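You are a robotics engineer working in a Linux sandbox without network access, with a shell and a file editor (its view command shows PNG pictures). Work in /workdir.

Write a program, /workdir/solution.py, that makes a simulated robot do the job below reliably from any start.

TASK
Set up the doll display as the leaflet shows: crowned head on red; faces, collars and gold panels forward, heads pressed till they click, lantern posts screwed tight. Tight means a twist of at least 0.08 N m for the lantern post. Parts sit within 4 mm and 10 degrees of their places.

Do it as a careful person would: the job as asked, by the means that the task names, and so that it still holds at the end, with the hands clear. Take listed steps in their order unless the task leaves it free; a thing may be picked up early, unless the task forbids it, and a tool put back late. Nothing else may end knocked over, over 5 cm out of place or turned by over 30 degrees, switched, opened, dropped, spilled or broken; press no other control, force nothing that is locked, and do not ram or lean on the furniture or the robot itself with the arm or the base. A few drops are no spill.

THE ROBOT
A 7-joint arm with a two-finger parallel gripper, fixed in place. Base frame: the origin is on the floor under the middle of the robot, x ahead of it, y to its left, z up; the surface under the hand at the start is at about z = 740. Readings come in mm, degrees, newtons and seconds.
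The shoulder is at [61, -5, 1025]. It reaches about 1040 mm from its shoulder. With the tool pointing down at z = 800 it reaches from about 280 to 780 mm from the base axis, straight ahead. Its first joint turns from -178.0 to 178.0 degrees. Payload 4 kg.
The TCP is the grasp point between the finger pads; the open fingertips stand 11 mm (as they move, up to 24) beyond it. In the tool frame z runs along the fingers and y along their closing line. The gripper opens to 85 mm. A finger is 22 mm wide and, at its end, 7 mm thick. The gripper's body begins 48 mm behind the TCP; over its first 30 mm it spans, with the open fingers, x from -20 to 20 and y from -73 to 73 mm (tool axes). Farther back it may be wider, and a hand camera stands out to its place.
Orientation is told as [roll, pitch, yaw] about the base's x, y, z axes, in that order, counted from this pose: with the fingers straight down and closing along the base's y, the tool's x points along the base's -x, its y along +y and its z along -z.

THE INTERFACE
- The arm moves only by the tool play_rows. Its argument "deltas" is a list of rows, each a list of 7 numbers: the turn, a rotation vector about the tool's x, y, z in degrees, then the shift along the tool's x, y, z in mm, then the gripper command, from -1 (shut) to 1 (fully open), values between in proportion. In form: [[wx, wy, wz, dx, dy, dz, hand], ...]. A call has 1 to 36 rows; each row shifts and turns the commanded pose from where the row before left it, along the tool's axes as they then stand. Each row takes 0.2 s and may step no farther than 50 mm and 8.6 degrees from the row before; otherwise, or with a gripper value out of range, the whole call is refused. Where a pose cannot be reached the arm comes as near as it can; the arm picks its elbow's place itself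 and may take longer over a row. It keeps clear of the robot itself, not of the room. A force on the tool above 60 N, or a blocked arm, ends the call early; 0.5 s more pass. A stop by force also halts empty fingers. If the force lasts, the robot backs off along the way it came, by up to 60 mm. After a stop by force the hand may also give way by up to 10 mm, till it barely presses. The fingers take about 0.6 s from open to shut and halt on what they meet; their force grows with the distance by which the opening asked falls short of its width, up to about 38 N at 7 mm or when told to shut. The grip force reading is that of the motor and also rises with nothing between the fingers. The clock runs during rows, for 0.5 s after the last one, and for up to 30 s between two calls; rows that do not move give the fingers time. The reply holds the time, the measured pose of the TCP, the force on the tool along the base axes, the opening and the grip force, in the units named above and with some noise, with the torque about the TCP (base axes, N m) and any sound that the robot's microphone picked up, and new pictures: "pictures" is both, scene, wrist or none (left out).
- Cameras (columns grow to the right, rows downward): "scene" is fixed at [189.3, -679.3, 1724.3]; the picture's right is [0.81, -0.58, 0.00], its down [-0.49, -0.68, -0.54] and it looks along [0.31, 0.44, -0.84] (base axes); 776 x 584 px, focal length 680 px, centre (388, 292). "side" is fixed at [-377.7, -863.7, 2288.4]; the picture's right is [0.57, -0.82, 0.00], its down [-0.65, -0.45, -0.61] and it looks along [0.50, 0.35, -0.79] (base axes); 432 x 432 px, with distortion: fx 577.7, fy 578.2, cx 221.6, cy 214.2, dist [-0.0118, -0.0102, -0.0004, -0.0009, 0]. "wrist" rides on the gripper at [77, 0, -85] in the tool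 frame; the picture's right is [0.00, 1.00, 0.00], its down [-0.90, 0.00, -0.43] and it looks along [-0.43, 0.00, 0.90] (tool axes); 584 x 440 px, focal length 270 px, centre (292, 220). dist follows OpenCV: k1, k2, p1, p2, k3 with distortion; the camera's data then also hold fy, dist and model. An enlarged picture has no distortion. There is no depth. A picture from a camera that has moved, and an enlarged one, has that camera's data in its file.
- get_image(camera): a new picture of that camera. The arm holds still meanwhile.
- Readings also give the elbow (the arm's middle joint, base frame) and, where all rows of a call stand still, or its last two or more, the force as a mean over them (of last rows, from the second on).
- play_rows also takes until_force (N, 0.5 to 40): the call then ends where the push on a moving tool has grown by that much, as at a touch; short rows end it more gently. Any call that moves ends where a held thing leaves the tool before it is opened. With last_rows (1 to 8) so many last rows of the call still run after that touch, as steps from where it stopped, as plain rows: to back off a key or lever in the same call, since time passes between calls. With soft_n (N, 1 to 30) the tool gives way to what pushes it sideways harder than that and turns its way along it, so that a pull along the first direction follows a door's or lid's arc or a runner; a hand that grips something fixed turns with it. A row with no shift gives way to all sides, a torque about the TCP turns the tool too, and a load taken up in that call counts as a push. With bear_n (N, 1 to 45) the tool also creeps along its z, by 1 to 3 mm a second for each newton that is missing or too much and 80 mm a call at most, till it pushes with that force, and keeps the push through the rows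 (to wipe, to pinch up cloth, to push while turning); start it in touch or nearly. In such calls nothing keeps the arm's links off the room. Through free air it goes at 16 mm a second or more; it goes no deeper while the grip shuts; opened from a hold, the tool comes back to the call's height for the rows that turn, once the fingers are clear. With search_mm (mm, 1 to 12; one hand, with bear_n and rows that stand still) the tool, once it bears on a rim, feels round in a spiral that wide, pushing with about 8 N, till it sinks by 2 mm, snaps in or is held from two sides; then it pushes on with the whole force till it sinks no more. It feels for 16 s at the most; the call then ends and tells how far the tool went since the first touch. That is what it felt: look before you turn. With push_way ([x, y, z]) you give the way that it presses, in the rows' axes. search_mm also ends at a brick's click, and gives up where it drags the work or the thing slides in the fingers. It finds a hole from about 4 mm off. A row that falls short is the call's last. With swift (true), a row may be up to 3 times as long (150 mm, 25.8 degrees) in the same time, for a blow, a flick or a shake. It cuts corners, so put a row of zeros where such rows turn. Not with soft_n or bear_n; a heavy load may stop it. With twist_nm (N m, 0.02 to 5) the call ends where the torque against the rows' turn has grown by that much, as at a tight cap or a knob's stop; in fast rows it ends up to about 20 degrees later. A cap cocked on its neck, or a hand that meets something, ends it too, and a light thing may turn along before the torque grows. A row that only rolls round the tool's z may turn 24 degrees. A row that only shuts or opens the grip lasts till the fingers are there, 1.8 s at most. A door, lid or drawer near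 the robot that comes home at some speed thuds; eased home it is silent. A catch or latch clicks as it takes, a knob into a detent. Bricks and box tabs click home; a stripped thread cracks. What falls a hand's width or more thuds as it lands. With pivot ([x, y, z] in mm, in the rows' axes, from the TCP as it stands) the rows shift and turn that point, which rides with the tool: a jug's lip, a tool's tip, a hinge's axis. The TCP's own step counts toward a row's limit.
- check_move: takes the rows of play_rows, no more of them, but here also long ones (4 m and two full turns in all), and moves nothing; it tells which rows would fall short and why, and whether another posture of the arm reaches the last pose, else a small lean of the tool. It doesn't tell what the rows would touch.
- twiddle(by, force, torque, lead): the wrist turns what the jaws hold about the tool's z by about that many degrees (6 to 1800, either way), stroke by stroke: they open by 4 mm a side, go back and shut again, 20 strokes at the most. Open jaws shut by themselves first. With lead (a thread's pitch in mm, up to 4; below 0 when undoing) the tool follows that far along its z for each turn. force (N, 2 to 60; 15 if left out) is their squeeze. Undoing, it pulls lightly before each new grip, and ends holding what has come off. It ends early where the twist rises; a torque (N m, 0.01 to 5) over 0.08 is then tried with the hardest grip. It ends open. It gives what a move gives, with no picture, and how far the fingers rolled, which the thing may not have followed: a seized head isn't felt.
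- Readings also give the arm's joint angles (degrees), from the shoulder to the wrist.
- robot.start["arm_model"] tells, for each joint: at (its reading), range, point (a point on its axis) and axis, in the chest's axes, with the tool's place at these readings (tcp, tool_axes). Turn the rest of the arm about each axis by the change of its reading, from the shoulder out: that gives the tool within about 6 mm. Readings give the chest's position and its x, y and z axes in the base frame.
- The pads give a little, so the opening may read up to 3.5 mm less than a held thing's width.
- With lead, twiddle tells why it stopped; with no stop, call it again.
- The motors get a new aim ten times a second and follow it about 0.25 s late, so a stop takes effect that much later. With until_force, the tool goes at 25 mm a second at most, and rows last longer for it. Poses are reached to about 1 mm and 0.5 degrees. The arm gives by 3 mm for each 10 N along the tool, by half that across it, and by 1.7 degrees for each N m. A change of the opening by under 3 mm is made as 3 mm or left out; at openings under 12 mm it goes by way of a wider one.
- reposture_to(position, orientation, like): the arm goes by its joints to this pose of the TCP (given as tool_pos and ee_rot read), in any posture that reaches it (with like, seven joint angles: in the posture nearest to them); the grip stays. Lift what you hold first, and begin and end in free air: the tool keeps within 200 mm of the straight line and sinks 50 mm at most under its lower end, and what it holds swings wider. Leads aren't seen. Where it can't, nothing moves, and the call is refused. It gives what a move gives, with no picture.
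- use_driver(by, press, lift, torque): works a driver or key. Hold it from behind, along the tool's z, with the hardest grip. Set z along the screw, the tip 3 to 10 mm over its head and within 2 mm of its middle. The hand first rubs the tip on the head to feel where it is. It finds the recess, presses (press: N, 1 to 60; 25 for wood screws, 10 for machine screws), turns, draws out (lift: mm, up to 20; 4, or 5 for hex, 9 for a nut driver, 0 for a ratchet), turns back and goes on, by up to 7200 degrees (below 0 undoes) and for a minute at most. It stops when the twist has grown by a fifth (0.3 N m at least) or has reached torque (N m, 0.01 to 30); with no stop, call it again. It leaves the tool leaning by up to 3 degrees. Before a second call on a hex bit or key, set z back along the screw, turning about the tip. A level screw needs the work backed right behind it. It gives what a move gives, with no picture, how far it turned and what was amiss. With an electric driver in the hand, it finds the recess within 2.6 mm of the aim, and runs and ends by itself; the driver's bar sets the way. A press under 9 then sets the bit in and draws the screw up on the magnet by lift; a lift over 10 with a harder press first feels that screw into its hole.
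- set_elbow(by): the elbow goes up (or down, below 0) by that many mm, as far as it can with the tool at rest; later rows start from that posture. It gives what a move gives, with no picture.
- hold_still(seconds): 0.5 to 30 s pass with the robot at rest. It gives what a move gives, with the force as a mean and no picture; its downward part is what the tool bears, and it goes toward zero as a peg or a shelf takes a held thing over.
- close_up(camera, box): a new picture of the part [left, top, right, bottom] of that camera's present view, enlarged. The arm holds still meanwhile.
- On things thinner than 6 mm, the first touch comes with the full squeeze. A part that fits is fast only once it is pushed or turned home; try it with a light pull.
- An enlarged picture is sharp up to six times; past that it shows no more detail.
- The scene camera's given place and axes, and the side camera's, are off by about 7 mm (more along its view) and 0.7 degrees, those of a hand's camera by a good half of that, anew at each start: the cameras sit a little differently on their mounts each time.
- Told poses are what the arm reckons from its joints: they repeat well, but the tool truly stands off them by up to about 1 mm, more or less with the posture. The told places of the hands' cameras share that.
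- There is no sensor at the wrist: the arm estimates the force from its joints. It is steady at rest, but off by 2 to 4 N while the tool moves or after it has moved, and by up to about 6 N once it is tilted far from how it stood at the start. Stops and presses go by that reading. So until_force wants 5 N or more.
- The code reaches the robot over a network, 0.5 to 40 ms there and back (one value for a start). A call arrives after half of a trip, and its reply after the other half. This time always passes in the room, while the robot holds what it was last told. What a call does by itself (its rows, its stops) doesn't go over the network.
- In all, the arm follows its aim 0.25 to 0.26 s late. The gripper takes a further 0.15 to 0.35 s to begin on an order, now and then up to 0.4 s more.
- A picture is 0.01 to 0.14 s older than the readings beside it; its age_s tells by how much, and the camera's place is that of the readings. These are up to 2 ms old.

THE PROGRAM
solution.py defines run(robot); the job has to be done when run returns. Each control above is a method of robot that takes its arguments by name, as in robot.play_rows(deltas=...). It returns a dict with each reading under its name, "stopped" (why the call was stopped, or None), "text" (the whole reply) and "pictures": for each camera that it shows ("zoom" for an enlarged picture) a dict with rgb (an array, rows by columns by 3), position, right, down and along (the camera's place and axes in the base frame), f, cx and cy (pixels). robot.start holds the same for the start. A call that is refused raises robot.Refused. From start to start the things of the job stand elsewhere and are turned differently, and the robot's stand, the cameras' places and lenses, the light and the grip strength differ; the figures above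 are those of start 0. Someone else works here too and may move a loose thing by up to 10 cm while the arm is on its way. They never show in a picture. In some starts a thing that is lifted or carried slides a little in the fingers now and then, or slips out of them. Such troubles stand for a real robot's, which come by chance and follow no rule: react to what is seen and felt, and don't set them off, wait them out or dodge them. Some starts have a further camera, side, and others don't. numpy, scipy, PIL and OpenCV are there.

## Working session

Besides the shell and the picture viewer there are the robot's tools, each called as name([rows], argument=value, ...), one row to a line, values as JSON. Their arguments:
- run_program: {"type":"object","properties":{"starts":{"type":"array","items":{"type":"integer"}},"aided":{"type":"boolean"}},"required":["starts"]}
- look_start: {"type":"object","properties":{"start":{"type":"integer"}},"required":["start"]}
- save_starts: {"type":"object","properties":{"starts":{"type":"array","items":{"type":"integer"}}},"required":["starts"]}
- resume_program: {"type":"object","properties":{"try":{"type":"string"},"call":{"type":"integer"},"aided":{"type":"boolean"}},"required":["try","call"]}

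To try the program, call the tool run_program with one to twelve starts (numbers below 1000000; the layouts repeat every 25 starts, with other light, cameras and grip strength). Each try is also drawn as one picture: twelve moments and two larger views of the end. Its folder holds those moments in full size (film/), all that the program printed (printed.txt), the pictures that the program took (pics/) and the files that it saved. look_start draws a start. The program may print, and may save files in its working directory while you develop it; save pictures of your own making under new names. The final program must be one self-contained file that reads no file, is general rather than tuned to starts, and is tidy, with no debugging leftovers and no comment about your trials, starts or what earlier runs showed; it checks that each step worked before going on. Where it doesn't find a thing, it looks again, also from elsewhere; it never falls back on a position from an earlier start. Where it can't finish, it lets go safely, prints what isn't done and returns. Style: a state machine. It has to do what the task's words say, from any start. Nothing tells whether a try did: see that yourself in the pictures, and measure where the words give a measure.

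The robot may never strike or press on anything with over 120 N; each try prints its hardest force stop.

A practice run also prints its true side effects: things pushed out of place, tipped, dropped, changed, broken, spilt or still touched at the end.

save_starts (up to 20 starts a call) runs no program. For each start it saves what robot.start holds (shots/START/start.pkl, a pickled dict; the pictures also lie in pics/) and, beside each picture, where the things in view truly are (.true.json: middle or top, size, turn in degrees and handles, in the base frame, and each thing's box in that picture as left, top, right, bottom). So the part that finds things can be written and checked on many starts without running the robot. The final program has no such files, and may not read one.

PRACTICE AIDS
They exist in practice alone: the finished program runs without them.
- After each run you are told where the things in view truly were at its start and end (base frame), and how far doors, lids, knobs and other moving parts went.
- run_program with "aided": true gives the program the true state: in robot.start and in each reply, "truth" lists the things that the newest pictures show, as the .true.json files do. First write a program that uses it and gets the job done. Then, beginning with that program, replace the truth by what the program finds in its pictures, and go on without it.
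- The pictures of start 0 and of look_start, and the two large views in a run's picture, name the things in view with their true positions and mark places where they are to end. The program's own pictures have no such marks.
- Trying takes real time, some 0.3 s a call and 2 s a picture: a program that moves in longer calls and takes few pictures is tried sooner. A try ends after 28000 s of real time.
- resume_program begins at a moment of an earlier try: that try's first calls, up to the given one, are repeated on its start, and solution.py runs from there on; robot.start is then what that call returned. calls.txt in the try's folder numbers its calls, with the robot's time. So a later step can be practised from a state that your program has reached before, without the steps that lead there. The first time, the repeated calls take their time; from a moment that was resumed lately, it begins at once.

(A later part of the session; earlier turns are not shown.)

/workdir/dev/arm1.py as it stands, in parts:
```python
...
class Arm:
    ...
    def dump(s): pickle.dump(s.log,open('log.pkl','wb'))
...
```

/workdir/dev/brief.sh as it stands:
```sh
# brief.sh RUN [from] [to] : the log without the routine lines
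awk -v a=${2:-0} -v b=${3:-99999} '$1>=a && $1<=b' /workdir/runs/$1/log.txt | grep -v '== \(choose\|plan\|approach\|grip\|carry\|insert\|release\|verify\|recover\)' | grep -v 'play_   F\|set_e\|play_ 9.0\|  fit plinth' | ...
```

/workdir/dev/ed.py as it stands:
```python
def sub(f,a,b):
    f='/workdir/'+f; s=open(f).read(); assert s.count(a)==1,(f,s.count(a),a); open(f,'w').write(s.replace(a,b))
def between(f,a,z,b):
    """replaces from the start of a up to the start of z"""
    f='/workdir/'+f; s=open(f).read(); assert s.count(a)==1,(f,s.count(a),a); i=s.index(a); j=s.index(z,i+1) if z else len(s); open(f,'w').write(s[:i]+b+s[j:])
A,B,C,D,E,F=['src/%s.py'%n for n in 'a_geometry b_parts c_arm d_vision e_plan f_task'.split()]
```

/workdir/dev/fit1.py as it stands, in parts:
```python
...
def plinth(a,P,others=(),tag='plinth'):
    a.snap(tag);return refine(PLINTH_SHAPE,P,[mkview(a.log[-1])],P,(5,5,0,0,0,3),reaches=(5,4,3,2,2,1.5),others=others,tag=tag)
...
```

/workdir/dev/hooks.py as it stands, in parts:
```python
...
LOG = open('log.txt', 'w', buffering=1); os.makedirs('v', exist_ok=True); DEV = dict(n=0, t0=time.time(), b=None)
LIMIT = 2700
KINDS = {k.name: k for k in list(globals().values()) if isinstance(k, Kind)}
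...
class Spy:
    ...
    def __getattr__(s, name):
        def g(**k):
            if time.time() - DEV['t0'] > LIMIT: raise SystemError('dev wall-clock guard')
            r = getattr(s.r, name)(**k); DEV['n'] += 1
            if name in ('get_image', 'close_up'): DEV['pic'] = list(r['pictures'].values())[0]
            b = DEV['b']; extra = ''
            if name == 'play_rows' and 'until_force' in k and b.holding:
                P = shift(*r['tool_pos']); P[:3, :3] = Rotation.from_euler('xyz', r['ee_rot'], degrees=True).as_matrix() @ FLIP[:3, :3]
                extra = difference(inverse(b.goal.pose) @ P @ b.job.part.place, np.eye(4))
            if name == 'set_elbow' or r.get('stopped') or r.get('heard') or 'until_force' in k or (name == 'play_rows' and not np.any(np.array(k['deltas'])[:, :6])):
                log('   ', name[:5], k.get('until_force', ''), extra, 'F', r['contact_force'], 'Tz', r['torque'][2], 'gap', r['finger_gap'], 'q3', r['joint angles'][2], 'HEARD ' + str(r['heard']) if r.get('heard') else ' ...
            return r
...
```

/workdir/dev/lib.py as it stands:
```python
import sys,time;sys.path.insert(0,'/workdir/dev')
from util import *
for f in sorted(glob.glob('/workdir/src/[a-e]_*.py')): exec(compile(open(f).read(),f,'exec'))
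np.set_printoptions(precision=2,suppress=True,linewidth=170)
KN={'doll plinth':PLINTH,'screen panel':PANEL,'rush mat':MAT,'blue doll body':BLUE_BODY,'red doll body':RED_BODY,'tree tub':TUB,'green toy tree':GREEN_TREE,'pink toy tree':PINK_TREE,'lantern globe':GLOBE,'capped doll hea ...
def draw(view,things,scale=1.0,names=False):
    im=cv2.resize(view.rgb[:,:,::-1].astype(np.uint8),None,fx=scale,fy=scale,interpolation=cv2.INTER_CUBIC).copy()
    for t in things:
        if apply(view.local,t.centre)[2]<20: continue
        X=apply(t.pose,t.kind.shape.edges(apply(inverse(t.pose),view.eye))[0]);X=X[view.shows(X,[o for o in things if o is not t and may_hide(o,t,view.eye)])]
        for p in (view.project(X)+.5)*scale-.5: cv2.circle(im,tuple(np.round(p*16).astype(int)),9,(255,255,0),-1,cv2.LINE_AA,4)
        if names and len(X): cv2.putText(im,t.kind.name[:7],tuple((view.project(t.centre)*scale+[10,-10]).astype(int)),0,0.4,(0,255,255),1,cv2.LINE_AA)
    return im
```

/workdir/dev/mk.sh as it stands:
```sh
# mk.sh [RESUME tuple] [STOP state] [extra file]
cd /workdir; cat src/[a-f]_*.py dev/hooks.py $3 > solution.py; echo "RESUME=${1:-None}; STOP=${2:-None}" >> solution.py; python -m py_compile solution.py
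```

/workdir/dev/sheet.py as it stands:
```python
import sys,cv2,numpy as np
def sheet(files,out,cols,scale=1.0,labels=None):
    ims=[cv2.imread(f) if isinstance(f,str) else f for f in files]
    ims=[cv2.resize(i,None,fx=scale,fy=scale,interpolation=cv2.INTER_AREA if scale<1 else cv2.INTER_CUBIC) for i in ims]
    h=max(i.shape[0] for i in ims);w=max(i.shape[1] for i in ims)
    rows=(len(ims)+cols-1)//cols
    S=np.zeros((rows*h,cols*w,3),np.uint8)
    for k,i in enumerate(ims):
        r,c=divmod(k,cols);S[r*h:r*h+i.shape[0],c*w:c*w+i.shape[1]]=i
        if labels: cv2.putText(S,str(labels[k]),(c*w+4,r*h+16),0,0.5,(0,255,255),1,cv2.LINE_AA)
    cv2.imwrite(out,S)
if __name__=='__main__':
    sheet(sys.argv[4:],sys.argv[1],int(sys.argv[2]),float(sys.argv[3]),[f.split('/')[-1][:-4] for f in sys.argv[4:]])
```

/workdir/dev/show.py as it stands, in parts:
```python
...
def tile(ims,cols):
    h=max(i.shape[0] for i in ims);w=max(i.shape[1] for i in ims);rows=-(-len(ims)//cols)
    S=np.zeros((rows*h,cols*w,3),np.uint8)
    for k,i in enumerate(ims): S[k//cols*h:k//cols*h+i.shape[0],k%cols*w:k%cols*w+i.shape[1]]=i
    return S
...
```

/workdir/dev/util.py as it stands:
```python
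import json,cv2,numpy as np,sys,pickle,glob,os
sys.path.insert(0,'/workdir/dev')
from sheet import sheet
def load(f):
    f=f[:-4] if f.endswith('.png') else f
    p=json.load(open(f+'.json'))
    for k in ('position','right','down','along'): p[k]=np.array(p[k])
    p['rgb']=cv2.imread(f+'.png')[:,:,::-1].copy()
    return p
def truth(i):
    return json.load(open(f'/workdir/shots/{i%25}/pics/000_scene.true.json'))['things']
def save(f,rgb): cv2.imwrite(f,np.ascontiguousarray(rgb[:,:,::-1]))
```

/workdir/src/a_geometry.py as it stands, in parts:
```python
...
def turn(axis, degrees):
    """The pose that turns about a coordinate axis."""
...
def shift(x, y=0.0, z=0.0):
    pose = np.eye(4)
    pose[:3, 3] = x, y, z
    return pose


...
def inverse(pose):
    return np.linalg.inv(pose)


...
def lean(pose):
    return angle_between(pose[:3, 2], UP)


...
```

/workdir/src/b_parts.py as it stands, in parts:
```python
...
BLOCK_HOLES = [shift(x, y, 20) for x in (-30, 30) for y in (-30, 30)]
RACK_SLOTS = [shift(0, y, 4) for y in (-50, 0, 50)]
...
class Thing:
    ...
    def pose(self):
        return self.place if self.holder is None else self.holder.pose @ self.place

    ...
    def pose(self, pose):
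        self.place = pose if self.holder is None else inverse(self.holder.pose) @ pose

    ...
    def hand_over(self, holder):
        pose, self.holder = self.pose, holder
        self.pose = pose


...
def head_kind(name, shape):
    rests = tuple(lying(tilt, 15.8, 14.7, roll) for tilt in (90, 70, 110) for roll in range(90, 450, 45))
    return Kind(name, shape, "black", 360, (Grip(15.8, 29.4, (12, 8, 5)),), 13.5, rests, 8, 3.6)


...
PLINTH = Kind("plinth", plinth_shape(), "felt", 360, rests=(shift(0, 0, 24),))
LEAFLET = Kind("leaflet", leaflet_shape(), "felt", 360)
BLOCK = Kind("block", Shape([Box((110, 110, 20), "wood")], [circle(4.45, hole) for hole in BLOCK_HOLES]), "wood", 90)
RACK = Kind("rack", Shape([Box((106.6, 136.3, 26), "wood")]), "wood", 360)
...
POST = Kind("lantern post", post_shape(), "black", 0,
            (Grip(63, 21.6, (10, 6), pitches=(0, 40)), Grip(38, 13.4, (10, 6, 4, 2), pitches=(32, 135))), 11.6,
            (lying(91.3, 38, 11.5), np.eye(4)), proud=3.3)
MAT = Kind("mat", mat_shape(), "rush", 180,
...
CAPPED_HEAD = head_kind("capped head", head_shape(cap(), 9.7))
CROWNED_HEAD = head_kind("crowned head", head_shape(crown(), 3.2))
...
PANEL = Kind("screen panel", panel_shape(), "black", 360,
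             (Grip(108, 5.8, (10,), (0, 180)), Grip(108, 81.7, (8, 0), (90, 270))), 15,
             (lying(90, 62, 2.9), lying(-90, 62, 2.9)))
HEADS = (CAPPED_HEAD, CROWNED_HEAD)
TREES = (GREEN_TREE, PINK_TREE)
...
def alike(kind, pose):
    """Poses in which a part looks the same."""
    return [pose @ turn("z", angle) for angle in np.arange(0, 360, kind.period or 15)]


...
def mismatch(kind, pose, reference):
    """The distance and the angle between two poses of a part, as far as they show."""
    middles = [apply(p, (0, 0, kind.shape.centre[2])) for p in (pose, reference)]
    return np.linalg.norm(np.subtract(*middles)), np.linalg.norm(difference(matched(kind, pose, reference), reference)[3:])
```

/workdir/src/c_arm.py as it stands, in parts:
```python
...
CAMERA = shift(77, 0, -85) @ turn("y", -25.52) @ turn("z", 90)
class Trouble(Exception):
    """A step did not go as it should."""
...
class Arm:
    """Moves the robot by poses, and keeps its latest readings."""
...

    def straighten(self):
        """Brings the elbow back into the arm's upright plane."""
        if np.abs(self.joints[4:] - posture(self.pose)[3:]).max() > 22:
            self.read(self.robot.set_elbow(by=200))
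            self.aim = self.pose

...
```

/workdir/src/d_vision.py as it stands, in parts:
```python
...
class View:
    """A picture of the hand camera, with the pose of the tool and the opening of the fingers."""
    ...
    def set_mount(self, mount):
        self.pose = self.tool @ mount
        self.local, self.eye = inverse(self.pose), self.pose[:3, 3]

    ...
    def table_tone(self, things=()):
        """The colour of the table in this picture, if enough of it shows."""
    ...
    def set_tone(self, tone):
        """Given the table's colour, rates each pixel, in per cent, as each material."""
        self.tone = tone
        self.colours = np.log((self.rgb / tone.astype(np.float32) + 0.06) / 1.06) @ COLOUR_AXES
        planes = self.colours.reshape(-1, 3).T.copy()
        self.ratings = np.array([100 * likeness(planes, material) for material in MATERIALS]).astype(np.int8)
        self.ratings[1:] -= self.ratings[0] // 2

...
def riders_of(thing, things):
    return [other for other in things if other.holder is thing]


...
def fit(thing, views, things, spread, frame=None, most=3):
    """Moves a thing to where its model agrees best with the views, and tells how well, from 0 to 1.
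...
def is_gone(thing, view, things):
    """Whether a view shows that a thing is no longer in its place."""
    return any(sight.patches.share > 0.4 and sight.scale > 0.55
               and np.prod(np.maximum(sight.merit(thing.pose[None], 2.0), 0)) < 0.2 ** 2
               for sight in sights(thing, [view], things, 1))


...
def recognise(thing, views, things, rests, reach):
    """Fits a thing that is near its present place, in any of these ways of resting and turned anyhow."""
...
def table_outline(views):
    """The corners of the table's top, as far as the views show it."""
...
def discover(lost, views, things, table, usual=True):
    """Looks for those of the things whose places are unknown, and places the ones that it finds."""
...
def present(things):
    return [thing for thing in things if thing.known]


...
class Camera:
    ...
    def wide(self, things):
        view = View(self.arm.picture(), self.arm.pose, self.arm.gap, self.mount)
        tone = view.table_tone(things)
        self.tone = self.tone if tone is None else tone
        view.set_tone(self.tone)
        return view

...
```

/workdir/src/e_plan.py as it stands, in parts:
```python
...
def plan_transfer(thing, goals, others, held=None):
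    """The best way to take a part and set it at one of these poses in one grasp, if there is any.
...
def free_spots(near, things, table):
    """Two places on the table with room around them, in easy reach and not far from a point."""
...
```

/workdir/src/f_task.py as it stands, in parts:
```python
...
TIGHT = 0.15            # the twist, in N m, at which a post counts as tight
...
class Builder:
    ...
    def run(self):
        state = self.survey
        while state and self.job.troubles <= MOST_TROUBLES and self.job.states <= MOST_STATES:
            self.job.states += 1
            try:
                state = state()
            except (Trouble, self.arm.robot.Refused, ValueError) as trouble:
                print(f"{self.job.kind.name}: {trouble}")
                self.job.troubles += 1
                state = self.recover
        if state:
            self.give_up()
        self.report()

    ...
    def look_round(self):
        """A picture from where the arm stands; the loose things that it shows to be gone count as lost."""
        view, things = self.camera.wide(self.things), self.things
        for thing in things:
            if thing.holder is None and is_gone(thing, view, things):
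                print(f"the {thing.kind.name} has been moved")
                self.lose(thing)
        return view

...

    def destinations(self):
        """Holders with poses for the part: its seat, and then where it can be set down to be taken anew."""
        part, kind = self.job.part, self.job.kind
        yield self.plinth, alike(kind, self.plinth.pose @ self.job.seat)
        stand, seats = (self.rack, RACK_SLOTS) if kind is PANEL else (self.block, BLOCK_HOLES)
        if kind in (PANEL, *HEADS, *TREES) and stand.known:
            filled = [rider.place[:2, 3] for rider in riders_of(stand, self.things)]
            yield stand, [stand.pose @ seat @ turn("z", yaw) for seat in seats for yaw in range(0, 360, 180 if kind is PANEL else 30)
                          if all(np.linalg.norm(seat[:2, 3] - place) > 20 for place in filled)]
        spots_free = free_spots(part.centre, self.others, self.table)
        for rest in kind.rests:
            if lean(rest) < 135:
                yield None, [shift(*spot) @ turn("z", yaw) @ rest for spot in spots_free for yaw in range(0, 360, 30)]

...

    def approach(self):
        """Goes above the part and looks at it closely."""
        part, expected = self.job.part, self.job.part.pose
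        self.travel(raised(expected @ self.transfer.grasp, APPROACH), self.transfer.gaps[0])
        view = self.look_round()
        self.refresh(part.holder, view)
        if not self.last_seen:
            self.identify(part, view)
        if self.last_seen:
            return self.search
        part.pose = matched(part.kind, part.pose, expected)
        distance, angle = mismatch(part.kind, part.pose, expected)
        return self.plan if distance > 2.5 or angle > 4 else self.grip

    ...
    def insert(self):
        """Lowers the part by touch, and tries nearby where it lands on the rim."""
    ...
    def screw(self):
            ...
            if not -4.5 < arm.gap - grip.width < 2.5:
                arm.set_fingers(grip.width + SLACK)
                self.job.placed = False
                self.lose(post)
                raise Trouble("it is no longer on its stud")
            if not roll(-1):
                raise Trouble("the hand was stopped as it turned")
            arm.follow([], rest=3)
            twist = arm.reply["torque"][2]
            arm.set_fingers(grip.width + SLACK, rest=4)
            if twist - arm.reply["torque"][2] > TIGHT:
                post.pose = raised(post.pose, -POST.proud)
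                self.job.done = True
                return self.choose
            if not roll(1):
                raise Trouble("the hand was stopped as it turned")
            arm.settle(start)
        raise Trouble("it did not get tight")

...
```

```bash
cd /workdir && awk '$1>=89 && $1<=130' runs/022_start3/log.txt | grep play_ | awk '{printf "%s:%s/%s ", $2,$(NF-4),$(NF-2)}'; echo;  awk '$1>=189 && $1<=228' runs/022_start3/log.txt | grep play_ | awk '{printf "%s:%s/%s ", $2,$(NF-4),$(NF-2)}'; echo; cat runs/022_start3/printed.txt; python - <<'EOF'
import sys;sys.path.insert(0,'dev')
from ed import *
sub(F,"""        view, things = self.camera.wide(self.things), self.things
        for thing in things:
            if thing.holder is None and is_gone(thing, view, things):
""","""        view = self.camera.wide(self.things)
        for thing in self.things:
            if thing.holder is None and is_gone(thing, view, self.things):
""")
sub(F,"except (Trouble, self.arm.robot.Refused, ValueError) as trouble:","except Exception as trouble:")
sub('dev/hooks.py',"raise SystemError(","raise KeyboardInterrupt(")
between(F,"    def destinations(self):","    def approach(self):",'''    def stopovers(self):
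        """Holders with poses where the part can be set down, to be taken anew."""
        part, kind = self.job.part, self.job.kind
        stand, seats = (self.rack, RACK_SLOTS) if kind is PANEL else (self.block, BLOCK_HOLES)
        if kind in (PANEL, *HEADS, *TREES) and stand.known:
            filled = [rider.place[:2, 3] for rider in riders_of(stand, self.things)]
            seats = [seat for seat in seats if all(np.linalg.norm(seat[:2, 3] - place) > 20 for place in filled)]
            yield stand, [stand.pose @ seat @ turn("z", yaw) for seat in seats for yaw in range(0, 360, 180 if kind is PANEL else 30)]
        places = free_spots(part.centre, self.others, self.table)
        for rest in sorted(kind.rests[:4], key=lean):
            if lean(rest) < 135:
                yield None, [shift(*place) @ turn("z", yaw) @ rest for place in places for yaw in range(0, 360, 30)]

    def plan(self):
        """Plans the part's way to its seat; failing that, to a stopover, if possible one that leads there."""
        part, kind, others = self.job.part, self.job.kind, self.others
        seats, held = alike(kind, self.plinth.pose @ self.job.seat), self.transfer.grip if self.holding else None

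        def options():
            yield self.plinth, plan_transfer(part, seats, others, held)
            for choosy in (True, False):
                for holder, poses in self.stopovers():
                    while transfer := plan_transfer(part, poses, others, held):
                        if not choosy or plan_transfer(Thing(kind, transfer.goal), seats, others):
                            yield holder, transfer
                        poses = [pose for pose in poses if max(mismatch(kind, pose, transfer.goal)) > 10]

        for holder, transfer in options():
            if transfer:
                self.transfer, self.goal = transfer, Thing(kind, transfer.goal)
                self.goal.hand_over(holder)
                return self.carry if held else self.approach
        raise Trouble("there is no room to grasp it")

''')
EOF
grep -n "def \|^class" dev/setup.py dev/t3.py dev/w0.py; cat dev/setup.py dev/t3.py | head -40
```

```text
140:-0.14/32.5 142:-0.14/21.3 147:-0.17/21.3 148:-0.22/33.2 155:-0.12/21.3 160:-0.2/21.3 162:-0.2/33.2 169:-0.04/21.3 175:-0.28/20.7 176:-0.2/33.2 183:-0.19/21.3 188:-0.21/20.7 190:-0.2/33.2 197:-0.18/20.7 202:-0.22/20.7 203:-0.2/33.2 210:-0.16/20.7 216:-0.02/21.3 217:-0.3/32.5 
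291:-0.03/32.5 292:-0.07/20.7 298:-0.15/20.7 300:-0.17/33.2 308:0.02/20.7 313:-0.13/20.7 314:-0.11/33.2 321:-0.13/20.7 326:-0.03/20.7 327:-0.03/33.2 334:-0.16/20.7 339:0.03/20.7 340:0.05/33.2 348:-0.23/20.7 353:-0.09/20.7 354:-0.11/33.2 361:-0.2/20.7 366:0.03/21.3 367:-0.17/32.5 
The display is set up.
dev/setup.py:3:def setup(i):
dev/t3.py:16:    def res(x): 
dev/w0.py:2:def lie(o,ax,face=None):
dev/w0.py:5:def st(x,y,yaw=0,z=740.6): return shift(x,y,z)@turn('z',yaw)
exec(open('/workdir/dev/lib.py').read())
KIND={k.name:k for k in list(globals().values()) if isinstance(k,Kind)}
def setup(i):
    L=pickle.load(open(f'/workdir/runs/018_start{i}/log.pkl','rb'));W,mount=pickle.load(open(f'/workdir/tmp/w{i}.pkl','rb'))
    views=[View(l['pic'],l['pose'],l['gap'],mount) for l in L]
    tones=[v.table_tone() for v in views];med=np.median([t for t in tones if t is not None],0)
    for v,t in zip(views,tones): v.set_tone(med if t is None else t)
    return views,[Thing(KIND[n],p) for n,p in W]
for f in ('src/a_geometry','src/b_parts','src/c_arm','src/e_plan','dev/w0','dev/fit1','dev/x1'): exec(open('/workdir/'+f+'.py').read())
for i in range(0,25,3):
    st=pickle.load(open(f'shots/{i}/start.pkl','rb'));a=Arm(type('R',(),dict(start=st)));v=V(st['pictures']['wrist']);print(i,difference(inverse(a.pose@CAMERA)@v.told,np.eye(4)),v.f,a.pose[:3,3],a.joints,'post',posture(a.pose).round())
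L6=pickle.load(open('/workdir/runs/006_start0/log.pkl','rb'));L7=pickle.load(open('/workdir/runs/007_start0/log.pkl','rb'));L11=pickle.load(open('/workdir/runs/011_start0/log.pkl','rb'))
for l in L6: l['pose']=shift(*l['p']);l['pose'][:3,:3]=l['R']
Ls=[l for l in L6+L7+L11 if l['tag'] in('plinth','cal','post1 host')]
A_=[];
for l in Ls: print(difference(V(l['pic']).told,l['pose']@CAMERA),l['pose'][:3,3])
Vs=[mkview(l) for l in Ls];x=np.r_[-3.4,3.6,-8.6,.16,-.32,0,561,-25,764,0,0,-93.55]
for reach in (6,4,3,2,2):
    obs=[]
    P=shift(*x[6:9])@turn('z',x[11])@turn('x',x[9])@turn('y',x[10])
    for v in Vs:
        v.T=v.tool@CAMERA@motion(x[:6]);eye=v.T[:3,3];X,Tn=PLINTH.shape.edges(apply(inverse(P),eye));Wd=apply(P,X);ok,u,n,b=find_edges(v,Wd,Tn@P[:3,:3].T,reach)
        ok&=~fingers(v.gap).hides(apply(inverse(v.tool),Wd),apply(inverse(v.tool),eye));obs.append((X[ok],u[ok],n[ok]))
    def res(x): 
        P=shift(*x[6:9])@turn('z',x[11])@turn('x',x[9])@turn('y',x[10])
        return np.concatenate([np.sum((v.proj(apply(P,X),v.tool@CAMERA@motion(x[:6]))-u)*n,1) for v,(X,u,n) in zip(Vs,obs)])
    x=least_squares(res,x,loss='cauchy',f_scale=reach/4).x
print(x)
for v in Vs:
    v.T=v.tool@CAMERA@motion(x[:6]);refine(PLINTH.shape,P,[v],shift(*P[:3,3]),(5,5,3,0,0,3),reaches=(3,2,2,1.5))
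```

```bash
cd /workdir && python - <<'EOF'
import sys;sys.path.insert(0,'dev')
from ed import *
sub(B,"np.eye(4)), proud=3.3)","np.eye(4)), proud=4.5)")
sub(B,"13.5, rests, 8, 3.6)","13.5, rests, 8, 4.5)")
sub(C,"    def straighten(self):",'''    def twist(self, point):
        """The torque on the tool about the vertical through a point."""
        return (self.reply["torque"] + np.cross(self.pose[:3, 3] - point, self.reply["contact_force"]) / 1000)[2]

    def straighten(self):''')
sub(F,"""            twist = arm.reply["torque"][2]
""","""            twist = arm.twist(post.centre)
""")
sub(F,"""if twist - arm.reply["torque"][2] > TIGHT:""","""if twist - arm.twist(post.centre) > TIGHT:""")
sub('dev/hooks.py',"LIMIT = 2700","LIMIT = 4200")
EOF
bash dev/mk.sh
```

```text
(no output)
```

run_program(starts=[0,39,40,44,48])

```text
start 0: the program ran to its end; ended at 120 s after 78 calls; force stops 0; side effects: none; picture: runs/023_start0/film.png
truly, at the start (base frame, mm): doll plinth middle [561.0, -25.0, 768.0], turned -93.0 degrees; screen panel middle [524.0, 215.0, 806.0], turned -91.0 degrees; screen panel middle [574.0, 214.0, 806.0], turned -91.0 degrees; screen panel middle [624.0, 214.0, 806.0], turned -91.0 degrees; rush mat middle [399.0, -148.0, 747.0], turned -124.0 degrees; blue doll body middle [461.0, 368.0, 761.0], turned -108.0 degrees; tree tub middle [470.0, -246.0, 753.0], turned -126.0 degrees; green toy tree middle [641.0, -446.0, 775.0], turned 40.0 degrees; lantern globe middle [743.0, -135.0, 757.0], turned 59.0 degrees; rush mat middle [373.0, 174.0, 747.0], turned -149.0 degrees; red doll body middle [612.0, 368.0, 761.0], turned -112.0 degrees; tree tub middle [379.0, -289.0, 753.0], turned -85.0 degrees; pink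 toy tree middle [413.0, -52.0, 775.0], turned 61.0 degrees; lantern globe middle [341.0, -32.0, 757.0], turned -2.0 degrees; capped doll head middle [447.0, -441.0, 754.0], turned 18.0 degrees; lantern post middle [642.0, -355.0, 752.0], turned 171.0 degrees
truly, at the end (base frame, mm): doll plinth middle [561.0, -25.0, 768.0], turned -93.0 degrees; screen panel middle [524.0, 215.0, 806.0], turned -91.0 degrees; screen panel middle [574.0, 214.0, 806.0], turned -91.0 degrees; screen panel middle [624.0, 214.0, 806.0], turned -91.0 degrees; rush mat middle [399.0, -148.0, 747.0], turned -124.0 degrees; blue doll body middle [461.0, 368.0, 761.0], turned -108.0 degrees; tree tub middle [506.0, 60.0, 777.0], turned -83.0 degrees; green toy tree middle [641.0, -446.0, 775.0], turned 40.0 degrees; lantern globe middle [743.0, -135.0, 757.0], turned 59.0 degrees; rush mat middle [373.0, 174.0, 747.0], turned -149.0 degrees; red doll body middle [612.0, 368.0, 761.0], turned -112.0 degrees; tree tub middle [496.0, -103.0, 777.0], turned -67.0 degrees; pink toy tree middle [413.0, -52.0, 775.0], turned 61.0 degrees; lantern globe middle [341.0, -32.0, 757.0], turned -2.0 degrees; capped doll head middle [447.0, -441.0, 754.0], turned 18.0 degrees; lantern post middle [642.0, -355.0, 752.0], turned 171.0 degrees
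lantern post: there is no room to grasp it
lantern post: there is no room to grasp it
lantern post: there is no room to grasp it
lantern post: there is no room to grasp it
lantern post: there is no room to grasp it
lantern post: there is no room to grasp it
lantern post: there is no room to grasp it
lantern post: there is no room to grasp it
lantern post: there is no room to grasp it
lantern post: there is no room to grasp it
Not done: lantern post, lantern post, mat, mat, blue body, red body, capped head, crowned head, lantern globe, lantern globe, green tree, pink tree, screen panel, screen panel, screen panel

start 39: the program ran to its end; ended at 366 s after 217 calls; force stops 0; side effects: none; picture: runs/023_start39/film.png
truly, at the start (base frame, mm): doll plinth middle [734.0, 67.0, 768.0], turned 168.0 degrees; screen panel middle [584.0, 313.0, 806.0], turned -78.0 degrees; screen panel middle [633.0, 323.0, 806.0], turned -78.0 degrees; screen panel middle [682.0, 333.0, 806.0], turned -78.0 degrees; rush mat middle [426.0, 153.0, 747.0], turned -150.0 degrees; blue doll body middle [413.0, 35.0, 761.0], turned -165.0 degrees; tree tub middle [465.0, -229.0, 753.0], turned -5.0 degrees; green toy tree middle [470.0, -295.0, 775.0], turned 32.0 degrees; lantern globe middle [593.0, -294.0, 757.0], turned -60.0 degrees; rush mat middle [777.0, 380.0, 747.0], turned 88.0 degrees; red doll body middle [458.0, 409.0, 761.0], turned 76.0 degrees; tree tub middle [672.0, -315.0, 753.0], turned 59.0 degrees; pink toy tree middle [516.0, -157.0, 775.0], turned -155.0 degrees; lantern globe middle [392.0, -84.0, 757.0], turned -118.0 degrees; capped doll head middle [773.0, -141.0, 754.0], turned 108.0 degrees; lantern post middle [541.0, -397.0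, 752.0], turned 163.0 degrees
truly, at the end (base frame, mm): doll plinth middle [733.0, 68.0, 768.0], turned 168.0 degrees; screen panel middle [584.0, 313.0, 806.0], turned -78.0 degrees; screen panel middle [633.0, 323.0, 806.0], turned -78.0 degrees; screen panel middle [682.0, 333.0, 806.0], turned -78.0 degrees; rush mat middle [426.0, 153.0, 747.0], turned -150.0 degrees; blue doll body middle [413.0, 35.0, 761.0], turned -165.0 degrees; tree tub middle [665.0, 143.0, 777.0], turned 78.0 degrees; green toy tree middle [470.0, -295.0, 775.0], turned 32.0 degrees; lantern globe middle [593.0, -294.0, 757.0], turned -60.0 degrees; rush mat middle [777.0, 380.0, 747.0], turned 88.0 degrees; red doll body middle [458.0, 409.0, 761.0], turned 76.0 degrees; tree tub middle [826.0, 111.0, 777.0], turned 58.0 degrees; pink toy tree middle [516.0, -157.0, 775.0], turned -155.0 degrees; lantern globe middle [392.0, -84.0, 757.0], turned -118.0 degrees; capped doll head middle [773.0, -141.0, 754.0], turned 108.0 degrees; lantern post middle [865.0, 50.0, 808.0], turned -150.0 degrees
mat: there is no room to grasp it
mat: there is no room to grasp it
mat: there is no room to grasp it
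mat: there is no room to grasp it
mat: there is no room to grasp it
mat: there is no room to grasp it
mat: there is no room to grasp it
mat: there is no room to grasp it
mat: there is no room to grasp it
mat: there is no room to grasp it
a pose was out of reach
Not done: mat, mat, blue body, red body, capped head, crowned head, lantern globe, lantern globe, green tree, pink tree, screen panel, screen panel, screen panel

start 40: the program ran to its end; ended at 307 s after 181 calls; force stops 0; side effects: none; picture: runs/023_start40/film.png
truly, at the start (base frame, mm): doll plinth middle [719.0, -21.0, 768.0], turned -156.0 degrees; screen panel middle [663.0, 203.0, 806.0], turned -72.0 degrees; screen panel middle [710.0, 219.0, 806.0], turned -72.0 degrees; screen panel middle [757.0, 235.0, 806.0], turned -72.0 degrees; rush mat middle [420.0, -155.0, 747.0], turned 9.0 degrees; blue doll body middle [423.0, 131.0, 761.0], turned 46.0 degrees; tree tub middle [652.0, -458.0, 753.0], turned 71.0 degrees; green toy tree middle [504.0, -222.0, 775.0], turned 38.0 degrees; lantern globe middle [498.0, 27.0, 757.0], turned 93.0 degrees; rush mat middle [525.0, 385.0, 747.0], turned 17.0 degrees; red doll body middle [480.0, 232.0, 761.0], turned 77.0 degrees; tree tub middle [447.0, -429.0, 753.0], turned -176.0 degrees; pink toy tree middle [648.0, -214.0, 775.0], turned 45.0 degrees; lantern globe middle [414.0, -30.0, 757.0], turned 134.0 degrees; capped doll head middle [335.0, -326.0, 754.0], turned -140.0 degrees; lantern post middle [524.0, -423.0, 752.0], turned 71.0 degrees
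truly, at the end (base frame, mm): doll plinth middle [719.0, -19.0, 768.0], turned -156.0 degrees; screen panel middle [663.0, 203.0, 806.0], turned -72.0 degrees; screen panel middle [710.0, 219.0, 806.0], turned -72.0 degrees; screen panel middle [757.0, 235.0, 806.0], turned -72.0 degrees; rush mat middle [420.0, -155.0, 747.0], turned 9.0 degrees; blue doll body middle [423.0, 131.0, 761.0], turned 46.0 degrees; tree tub middle [770.0, 68.0, 777.0], turned 108.0 degrees; green toy tree middle [504.0, -222.0, 775.0], turned 38.0 degrees; lantern globe middle [498.0, 27.0, 757.0], turned 93.0 degrees; rush mat middle [525.0, 385.0, 747.0], turned 17.0 degrees; red doll body middle [480.0, 232.0, 761.0], turned 77.0 degrees; tree tub middle [619.0, 2.0, 777.0], turned -130.0 degrees; pink toy tree middle [648.0, -214.0, 775.0], turned 45.0 degrees; lantern globe middle [414.0, -30.0, 757.0], turned 134.0 degrees; capped doll head middle [335.0, -326.0, 754.0], turned -140.0 degrees; lantern post middle [837.0, 42.0, 806.0], turned -126.0 degrees
lantern post: there is no free way
lantern post: there is no free way
lantern post: there is no free way
lantern post: there is no free way
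lantern post: there is no free way
lantern post: there is no free way
lantern post: there is no free way
lantern post: there is no free way
lantern post: there is no free way
lantern post: there is no free way
Not done: lantern post, mat, mat, blue body, red body, capped head, crowned head, lantern globe, lantern globe, green tree, pink tree, screen panel, screen panel, screen panel

start 44: the program ran to its end; ended at 113 s after 79 calls; force stops 0; side effects: none; picture: runs/023_start44/film.png
truly, at the start (base frame, mm): doll plinth middle [630.0, -210.0, 768.0], turned -179.0 degrees; screen panel middle [485.0, -45.0, 806.0], turned -91.0 degrees; screen panel middle [535.0, -46.0, 806.0], turned -91.0 degrees; screen panel middle [585.0, -47.0, 806.0], turned -91.0 degrees; rush mat middle [700.0, -55.0, 747.0], turned -77.0 degrees; blue doll body middle [525.0, 89.0, 761.0], turned -13.0 degrees; tree tub middle [365.0, -215.0, 753.0], turned -80.0 degrees; green toy tree middle [575.0, -676.0, 775.0], turned 127.0 degrees; lantern globe middle [418.0, -441.0, 757.0], turned 136.0 degrees; rush mat middle [372.0, 86.0, 747.0], turned -24.0 degrees; red doll body middle [381.0, -142.0, 761.0], turned 126.0 degrees; tree tub middle [603.0, -372.0, 753.0], turned -142.0 degrees; pink toy tree middle [394.0, -563.0, 775.0], turned 108.0 degrees; lantern globe middle [339.0, -749.0, 757.0], turned -133.0 degrees; capped doll head middle [506.0, -383.0, 754.0], turned -131.0 degrees; lantern post middle [280.0, -480.0, 751.0], turned 161.0 degrees
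truly, at the end (base frame, mm): doll plinth middle [630.0, -210.0, 768.0], turned -179.0 degrees; screen panel middle [485.0, -45.0, 806.0], turned -91.0 degrees; screen panel middle [535.0, -46.0, 806.0], turned -91.0 degrees; screen panel middle [585.0, -47.0, 806.0], turned -91.0 degrees; rush mat middle [700.0, -55.0, 747.0], turned -77.0 degrees; blue doll body middle [525.0, 89.0, 761.0], turned -13.0 degrees; tree tub middle [547.0, -151.0, 777.0], turned -102.0 degrees; green toy tree middle [575.0, -676.0, 775.0], turned 127.0 degrees; lantern globe middle [418.0, -441.0, 757.0], turned 136.0 degrees; rush mat middle [372.0, 86.0, 747.0], turned -24.0 degrees; red doll body middle [381.0, -142.0, 761.0], turned 126.0 degrees; tree tub middle [711.0, -149.0, 777.0], turned -130.0 degrees; pink toy tree middle [394.0, -563.0, 775.0], turned 108.0 degrees; lantern globe middle [339.0, -749.0, 757.0], turned -133.0 degrees; capped doll head middle [506.0, -383.0, 754.0], turned -131.0 degrees; lantern post middle [280.0, -480.0, 751.0], turned 161.0 degrees
lantern post: there is no room to grasp it
lantern post: there is no room to grasp it
lantern post: there is no room to grasp it
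lantern post: there is no room to grasp it
lantern post: there is no room to grasp it
lantern post: there is no room to grasp it
lantern post: there is no room to grasp it
lantern post: there is no room to grasp it
lantern post: there is no room to grasp it
lantern post: there is no room to grasp it
a pose was out of reach
Not done: lantern post, lantern post, mat, mat, blue body, red body, capped head, crowned head, lantern globe, lantern globe, green tree, pink tree, screen panel, screen panel, screen panel

start 48: the program ran to its end; ended at 428 s after 241 calls; force stops 0; side effects: none; picture: runs/023_start48/film.png
truly, at the start (base frame, mm): doll plinth middle [598.0, 63.0, 768.0], turned -91.0 degrees; screen panel middle [673.0, 302.0, 806.0], turned -77.0 degrees; screen panel middle [721.0, 313.0, 806.0], turned -77.0 degrees; screen panel middle [770.0, 324.0, 806.0], turned -77.0 degrees; rush mat middle [537.0, 303.0, 747.0], turned -125.0 degrees; blue doll body middle [511.0, 531.0, 761.0], turned 109.0 degrees; tree tub middle [486.0, -246.0, 753.0], turned -89.0 degrees; green toy tree middle [458.0, 46.0, 775.0], turned -176.0 degrees; lantern globe middle [379.0, 24.0, 757.0], turned -44.0 degrees; rush mat middle [418.0, 137.0, 747.0], turned 153.0 degrees; red doll body middle [566.0, 416.0, 761.0], turned 101.0 degrees; tree tub middle [432.0, -132.0, 753.0], turned 7.0 degrees; pink toy tree middle [764.0, -37.0, 775.0], turned -18.0 degrees; lantern globe middle [550.0, -314.0, 757.0], turned 150.0 degrees; capped doll head middle [725.0, -264.0, 754.0], turned 50.0 degrees; lantern post middle [395.0, -244.0, 751.0], turned 142.0 degrees
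truly, at the end (base frame, mm): doll plinth middle [597.0, 63.0, 768.0], turned -90.0 degrees; screen panel middle [673.0, 302.0, 806.0], turned -77.0 degrees; screen panel middle [721.0, 313.0, 806.0], turned -77.0 degrees; screen panel middle [770.0, 324.0, 806.0], turned -77.0 degrees; rush mat middle [537.0, 303.0, 747.0], turned -125.0 degrees; blue doll body middle [511.0, 531.0, 761.0], turned 109.0 degrees; tree tub middle [538.0, 145.0, 777.0], turned -51.0 degrees; green toy tree middle [458.0, 46.0, 775.0], turned -176.0 degrees; lantern globe middle [379.0, 24.0, 757.0], turned -44.0 degrees; rush mat middle [418.0, 137.0, 747.0], turned 153.0 degrees; red doll body middle [566.0, 416.0, 761.0], turned 101.0 degrees; tree tub middle [536.0, -18.0, 777.0], turned 28.0 degrees; pink toy tree middle [764.0, -37.0, 775.0], turned -18.0 degrees; lantern globe middle [550.0, -314.0, 757.0], turned 150.0 degrees; capped doll head middle [725.0, -264.0, 754.0], turned 50.0 degrees; lantern post middle [590.0, 196.0, 806.0], turned -87.0 degrees
the mat has been moved
the mat has been moved
the mat has been moved
the mat has been moved
the mat has been moved
the mat has been moved
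the mat has been moved
the mat has been moved
the mat has been moved
the mat has been moved
the mat has been moved
the mat has been moved
the mat has been moved
the mat has been moved
the mat has been moved
the mat has been moved
the mat has been moved
the mat has been moved
the mat has been moved
the mat has been moved
the mat has been moved
Not done: lantern post, mat, mat, blue body, red body, capped head, crowned head, lantern globe, lantern globe, green tree, pink tree, screen panel, screen panel, screen panel
```

```bash
cd /workdir; for s in 0 39 40 44 48; do echo "--- $s"; grep -v 'play_   F' runs/023_start$s/log.txt | grep -B9 -m1 '!!' | cut -c1-150; tail -1 runs/023_start$s/log.txt; done; bash dev/brief.sh 023_start48 125 165
```

```text
--- 0
  61    97   fit_held tub q=0.75 view [61] moved [-0.1  0.2  0.2 -0.4  0.   0.1]
  61    97 == insert tub
  64   100     play_ 7.0 [-0.2 -0.3  0.  -0.   0.3 -0.1] F [-1.2, -0.2, 2.3] Tz 0.01 gap 33.5 q3 20.9  stopped in row 6: the force on the tool changed
  64   102 == release tub
  66   104 == verify tub
  67   104   fit plinth q=0.78 view [67] moved [ 0.1 -0.2 -0.   0.  -0.   0. ]
  68   104   fit tub q=0.89 view [68] moved [-0.1  0.5  0.2  0.1  0.   0. ]
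  68   104 == choose 
  68   104 == plan lantern post
  68   104   !! Trouble('there is no room to grasp it') 
  78   120 end real 164 cpu 26
--- 39
 158   249 == verify lantern post
 159   249   fit plinth q=0.76 view [159] moved [-1.3  0.6 -0.  -0.   0.  -0.1]
 160   249   fit lantern post q=0.62 view [160] moved [ 0.5 -0.9  2.   0.4 -0.1 -0. ]
 160   249 == choose 
 160   249 == screw lantern post
 162   253   best_fit plinth q=0.76 view [162] moved [-0.4 -1.4  0.  -0.   0.  -0.2]
 164   255     play_ 9.0  F [0.0, -1.7, 1.7] Tz 0.01 gap 32.8 q3 -10.8  
 206   347 == choose 
 206   347 == plan mat
 206   347   !! Trouble('there is no room to grasp it') 
 217   366 end real 489 cpu 33
--- 40
  86   130   fit lantern post q=0.64 view [86] moved [-0.7  0.6  1.8  0.4 -0.3  0. ]
  86   130 == choose 
  86   130 == screw lantern post
  88   133   best_fit plinth q=0.79 view [88] moved [-0.   0.4  0.  -0.  -0.   0.2]
  90   134     play_ 9.0  F [-1.4, 0.0, 1.2] Tz 0.25 gap 32.4 q3 11.5  
 171   291 == choose 
 171   291 == plan lantern post
 171   291   plan plinth w 13.4 gaps (35.4, 35.4) cost 6.6 tilt 31 60 cpu 0.4
 171   291 == approach lantern post
 171   291   !! Trouble('there is no free way') 
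 181   307 end real 417 cpu 29
--- 44
  62    93   fit_held tub q=0.77 view [62] moved [ 0.2  0.4 -0.2 -0.3  0.2  0. ]
  62    93 == insert tub
  65    96     play_ 7.0 [0.6 0.3 0.2 0.1 0.  0.1] F [-0.4, 1.2, 1.6] Tz 0.35 gap 33.5 q3 6.6  stopped in row 7: the force on the tool changed by
  65    98 == release tub
  67   101 == verify tub
  68   101   fit plinth q=0.83 view [68] moved [ 0.1 -0.1  0.  -0.   0.  -0. ]
  69   101   fit tub q=0.92 view [69] moved [-0.2  0.2  0.2 -0.1 -0.1  0. ]
  69   101 == choose 
  69   101 == plan lantern post
  69   101   !! Trouble('there is no room to grasp it') 
  79   113 end real 162 cpu 23
--- 48
 241   428 end real 639 cpu 57
 127 216 plan table w 13.4 gaps (35.4, 35.4) cost 1.8 tilt 6 6 cpu 6.9
 130 228 best_fit lantern post q=0.68 [-0.3 -0.7 0 0 -0.3 0 ]
 131 228 pinpoint lantern post q=0.74 [0.1 0 0.1 0 -0.1 0.1]
 138 236 fit_held lantern post q=0.74 [0.1 0.3 -0.3 0 -0.1 0.2]
 141 239 7.0 [0.1 0.3 -0.4 0.1 0.3 0 ] F [-1.1, -1.4, 6.0] gap 14.0 
 143 243 plan plinth w 13.4 gaps (35.4, 35.4) cost 6.9 tilt 31 60 cpu 0.5
 146 247 best_fit lantern post q=0.65 [-2.1 0.3 0.1 0.2 0 0.7]
 147 247 pinpoint lantern post q=0.7 [-0.1 0 0.3 0.1 0 0 ]
 154 260 best_fit plinth q=0.56 [1.4 2.1 0 0 0 0 ]
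 154 260 == search lantern post
 156 264 lost [] cpu 0.2 mount [2.9 -2.1 8.9 -0.2 0.2 -0.1]
 156 264 plan plinth w 13.4 gaps (35.4, 35.4) cost 3.1 tilt 10 60 cpu 0.0
 158 267 best_fit plinth q=0.54 [-0. 0.9 0 0 0 -0.1]
 158 267 == search lantern post
 160 271 lost [] cpu 0.4 mount [2.9 -2.1 8.9 -0.2 0.2 -0.1]
 160 271 plan plinth w 13.4 gaps (35.4, 35.4) cost 3.1 tilt 10 60 cpu 0.0
 162 275 best_fit plinth q=0.58 [-0.1 -0.7 0 0 0 0 ]
 162 275 == search lantern post
 164 279 lost [] cpu 0.3 mount [2.9 -2.1 8.9 -0.2 0.2 -0.1]
 164 279 plan plinth w 13.4 gaps (35.4, 35.4) cost 3.1 tilt 10 60 cpu 0.0
```

```bash
cd /workdir
cd dev && cat > worlds.py <<'EOF'
"""full worlds of the 25 layouts: truth + what the start pictures show of the rest"""
from show import *
def fixed_view(pic):
    T=np.eye(4);T[:3,:3]=np.c_[pic['right'],pic['down'],pic['along']];T[:3,3]=pic['position']
    tool=T@shift(0,0,-600)@turn('y',180)
    v=View(pic,tool,85,inverse(tool)@T);v.open=v.inside.copy();v.fingers=[];return v
W={};ims=[]
for i in range(25):
    st=pickle.load(open(f'/workdir/shots/{i}/start.pkl','rb'));tr=truth(i)
    V=[fixed_view(st['pictures'][c]) for c in ('scene','side') if c in st['pictures']]
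    a=Arm(type('R',(),dict(start=st)));V.append(View(st['pictures']['wrist'],a.pose,85,CAMERA))
    for v in V:
        t=v.table_tone();v.set_tone(t if t is not None else np.full(3,128.))
    things=[];panels=[]
    for t in tr:
        k=KN[t['name']];m=np.array(t['middle']);yaw=t.get('turn',t.get('turned',0))
        if k is PLINTH: things.append(Thing(k,shift(*m[:2],764)@turn('z',yaw)))
        elif k is PANEL: panels.append((m,yaw))
        elif k in (POST,CAPPED_HEAD):
            th=Thing(k,shift(*m[:2],740)@k.rests[0]);th.place=shift(*(m-th.centre)[:2])@th.place;th.m=m;things.append(th)
        else: things.append(Thing(k,shift(*m[:2],740)@turn('z',yaw)))
    rack=Thing(RACK,shift(*np.mean([p[0] for p in panels],0)[:2],740)@turn('z',panels[0][1]));things+=[rack]+[Thing(PANEL,s,rack) for s in RACK_SLOTS]
    # correct the cameras on the plinth
    for v in V:
        p=Thing(PLINTH,things[0].pose);q=fit(p,[v],[],(12,12,8,0.5,0.5,2))
        if q>.3: v.set_mount(inverse(v.tool)@things[0].pose@inverse(p.pose)@v.pose)
    for th in things:
        if th.kind in (POST,CAPPED_HEAD):
            recognise(th,V,things,th.kind.rests[:th.kind.usual],4);th.place=shift(*(th.m-th.centre)[:2])@th.place
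    table=table_outline(V);extra=[Thing(BLOCK),Thing(LEAFLET),Thing(POST),Thing(CROWNED_HEAD)]
    globals()['GOOD']=.3;discover.__globals__['GOOD']=.3
    discover(extra[:2],V,things+extra,table);discover(extra[2:],V,things+extra,table)
    W[i]=([(t.kind.name,t.pose if t.known else None) for t in things+extra],table,st['tool_pos'])
    print(i,len(tr),[t.kind.name for t in extra if not t.known],end='; ',flush=True)
    ims.append(cv2.resize(draw(V[0],present(things+extra),1),None,fx=.5,fy=.5,interpolation=cv2.INTER_AREA))
pickle.dump(W,open('/workdir/tmp/worlds0.pkl','wb'));cv2.imwrite('/tmp/s.png',tile(ims,5))
EOF
python -c "
from util import *
print(truth(0)[0],truth(0)[-1])"; time python worlds.py
```

```text
{'name': 'doll plinth', 'centre': [561.0, -25.0, 768.0], 'size': [320.0, 180.0, 56.0], 'yaw': -93.0, 'tilt': 0, 'foot_top_z': [740.0, 796.0], 'box': [272, 161, 446, 324]} {'name': 'lantern post', 'centre': [642.0, -355.0, 752.0], 'size': [25.0, 25.0, 84.0], 'yaw': 171.0, 'tilt': 92, 'foot_top_z': [738.0, 765.0], 'box': [485, 326, 535, 354]}Traceback (most recent call last):
  File "/workdir/dev/worlds.py", line 16, in <module>
    k=KN[t['name']];m=np.array(t['middle']);yaw=t.get('turn',t.get('turned',0))
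                               ~^^^^^^^^^^
KeyError: 'middle'

real	0m0.994s
user	0m1.165s
sys	0m0.192s
```

```bash
cd /workdir/dev && sed -i "s/t\['middle'\]/t['centre']/; s/t.get('turn',t.get('turned',0))/t['yaw']/" worlds.py && time python worlds.py
```

```text
0 16 []; 1 16 ['leaflet']; 2 16 ['leaflet']; 3 16 ['leaflet']; 4 16 ['leaflet']; 5 16 ['leaflet']; 6 16 []; 7 16 ['crowned head']; 8 16 []; 9 16 []; 10 16 ['leaflet']; 11 16 ['leaflet']; 12 16 []; 13 16 []; 14 16 []; 15 16 ['leaflet']; 16 16 ['leaflet']; 17 16 []; 18 16 []; 19 16 ['leaflet']; 20 16 ['leaflet']; 21 16 []; 22 16 []; 23 16 ['leaflet']; 24 16 ['leaflet']; 
real	2m39.623s
user	4m53.830s
sys	0m0.364s
```

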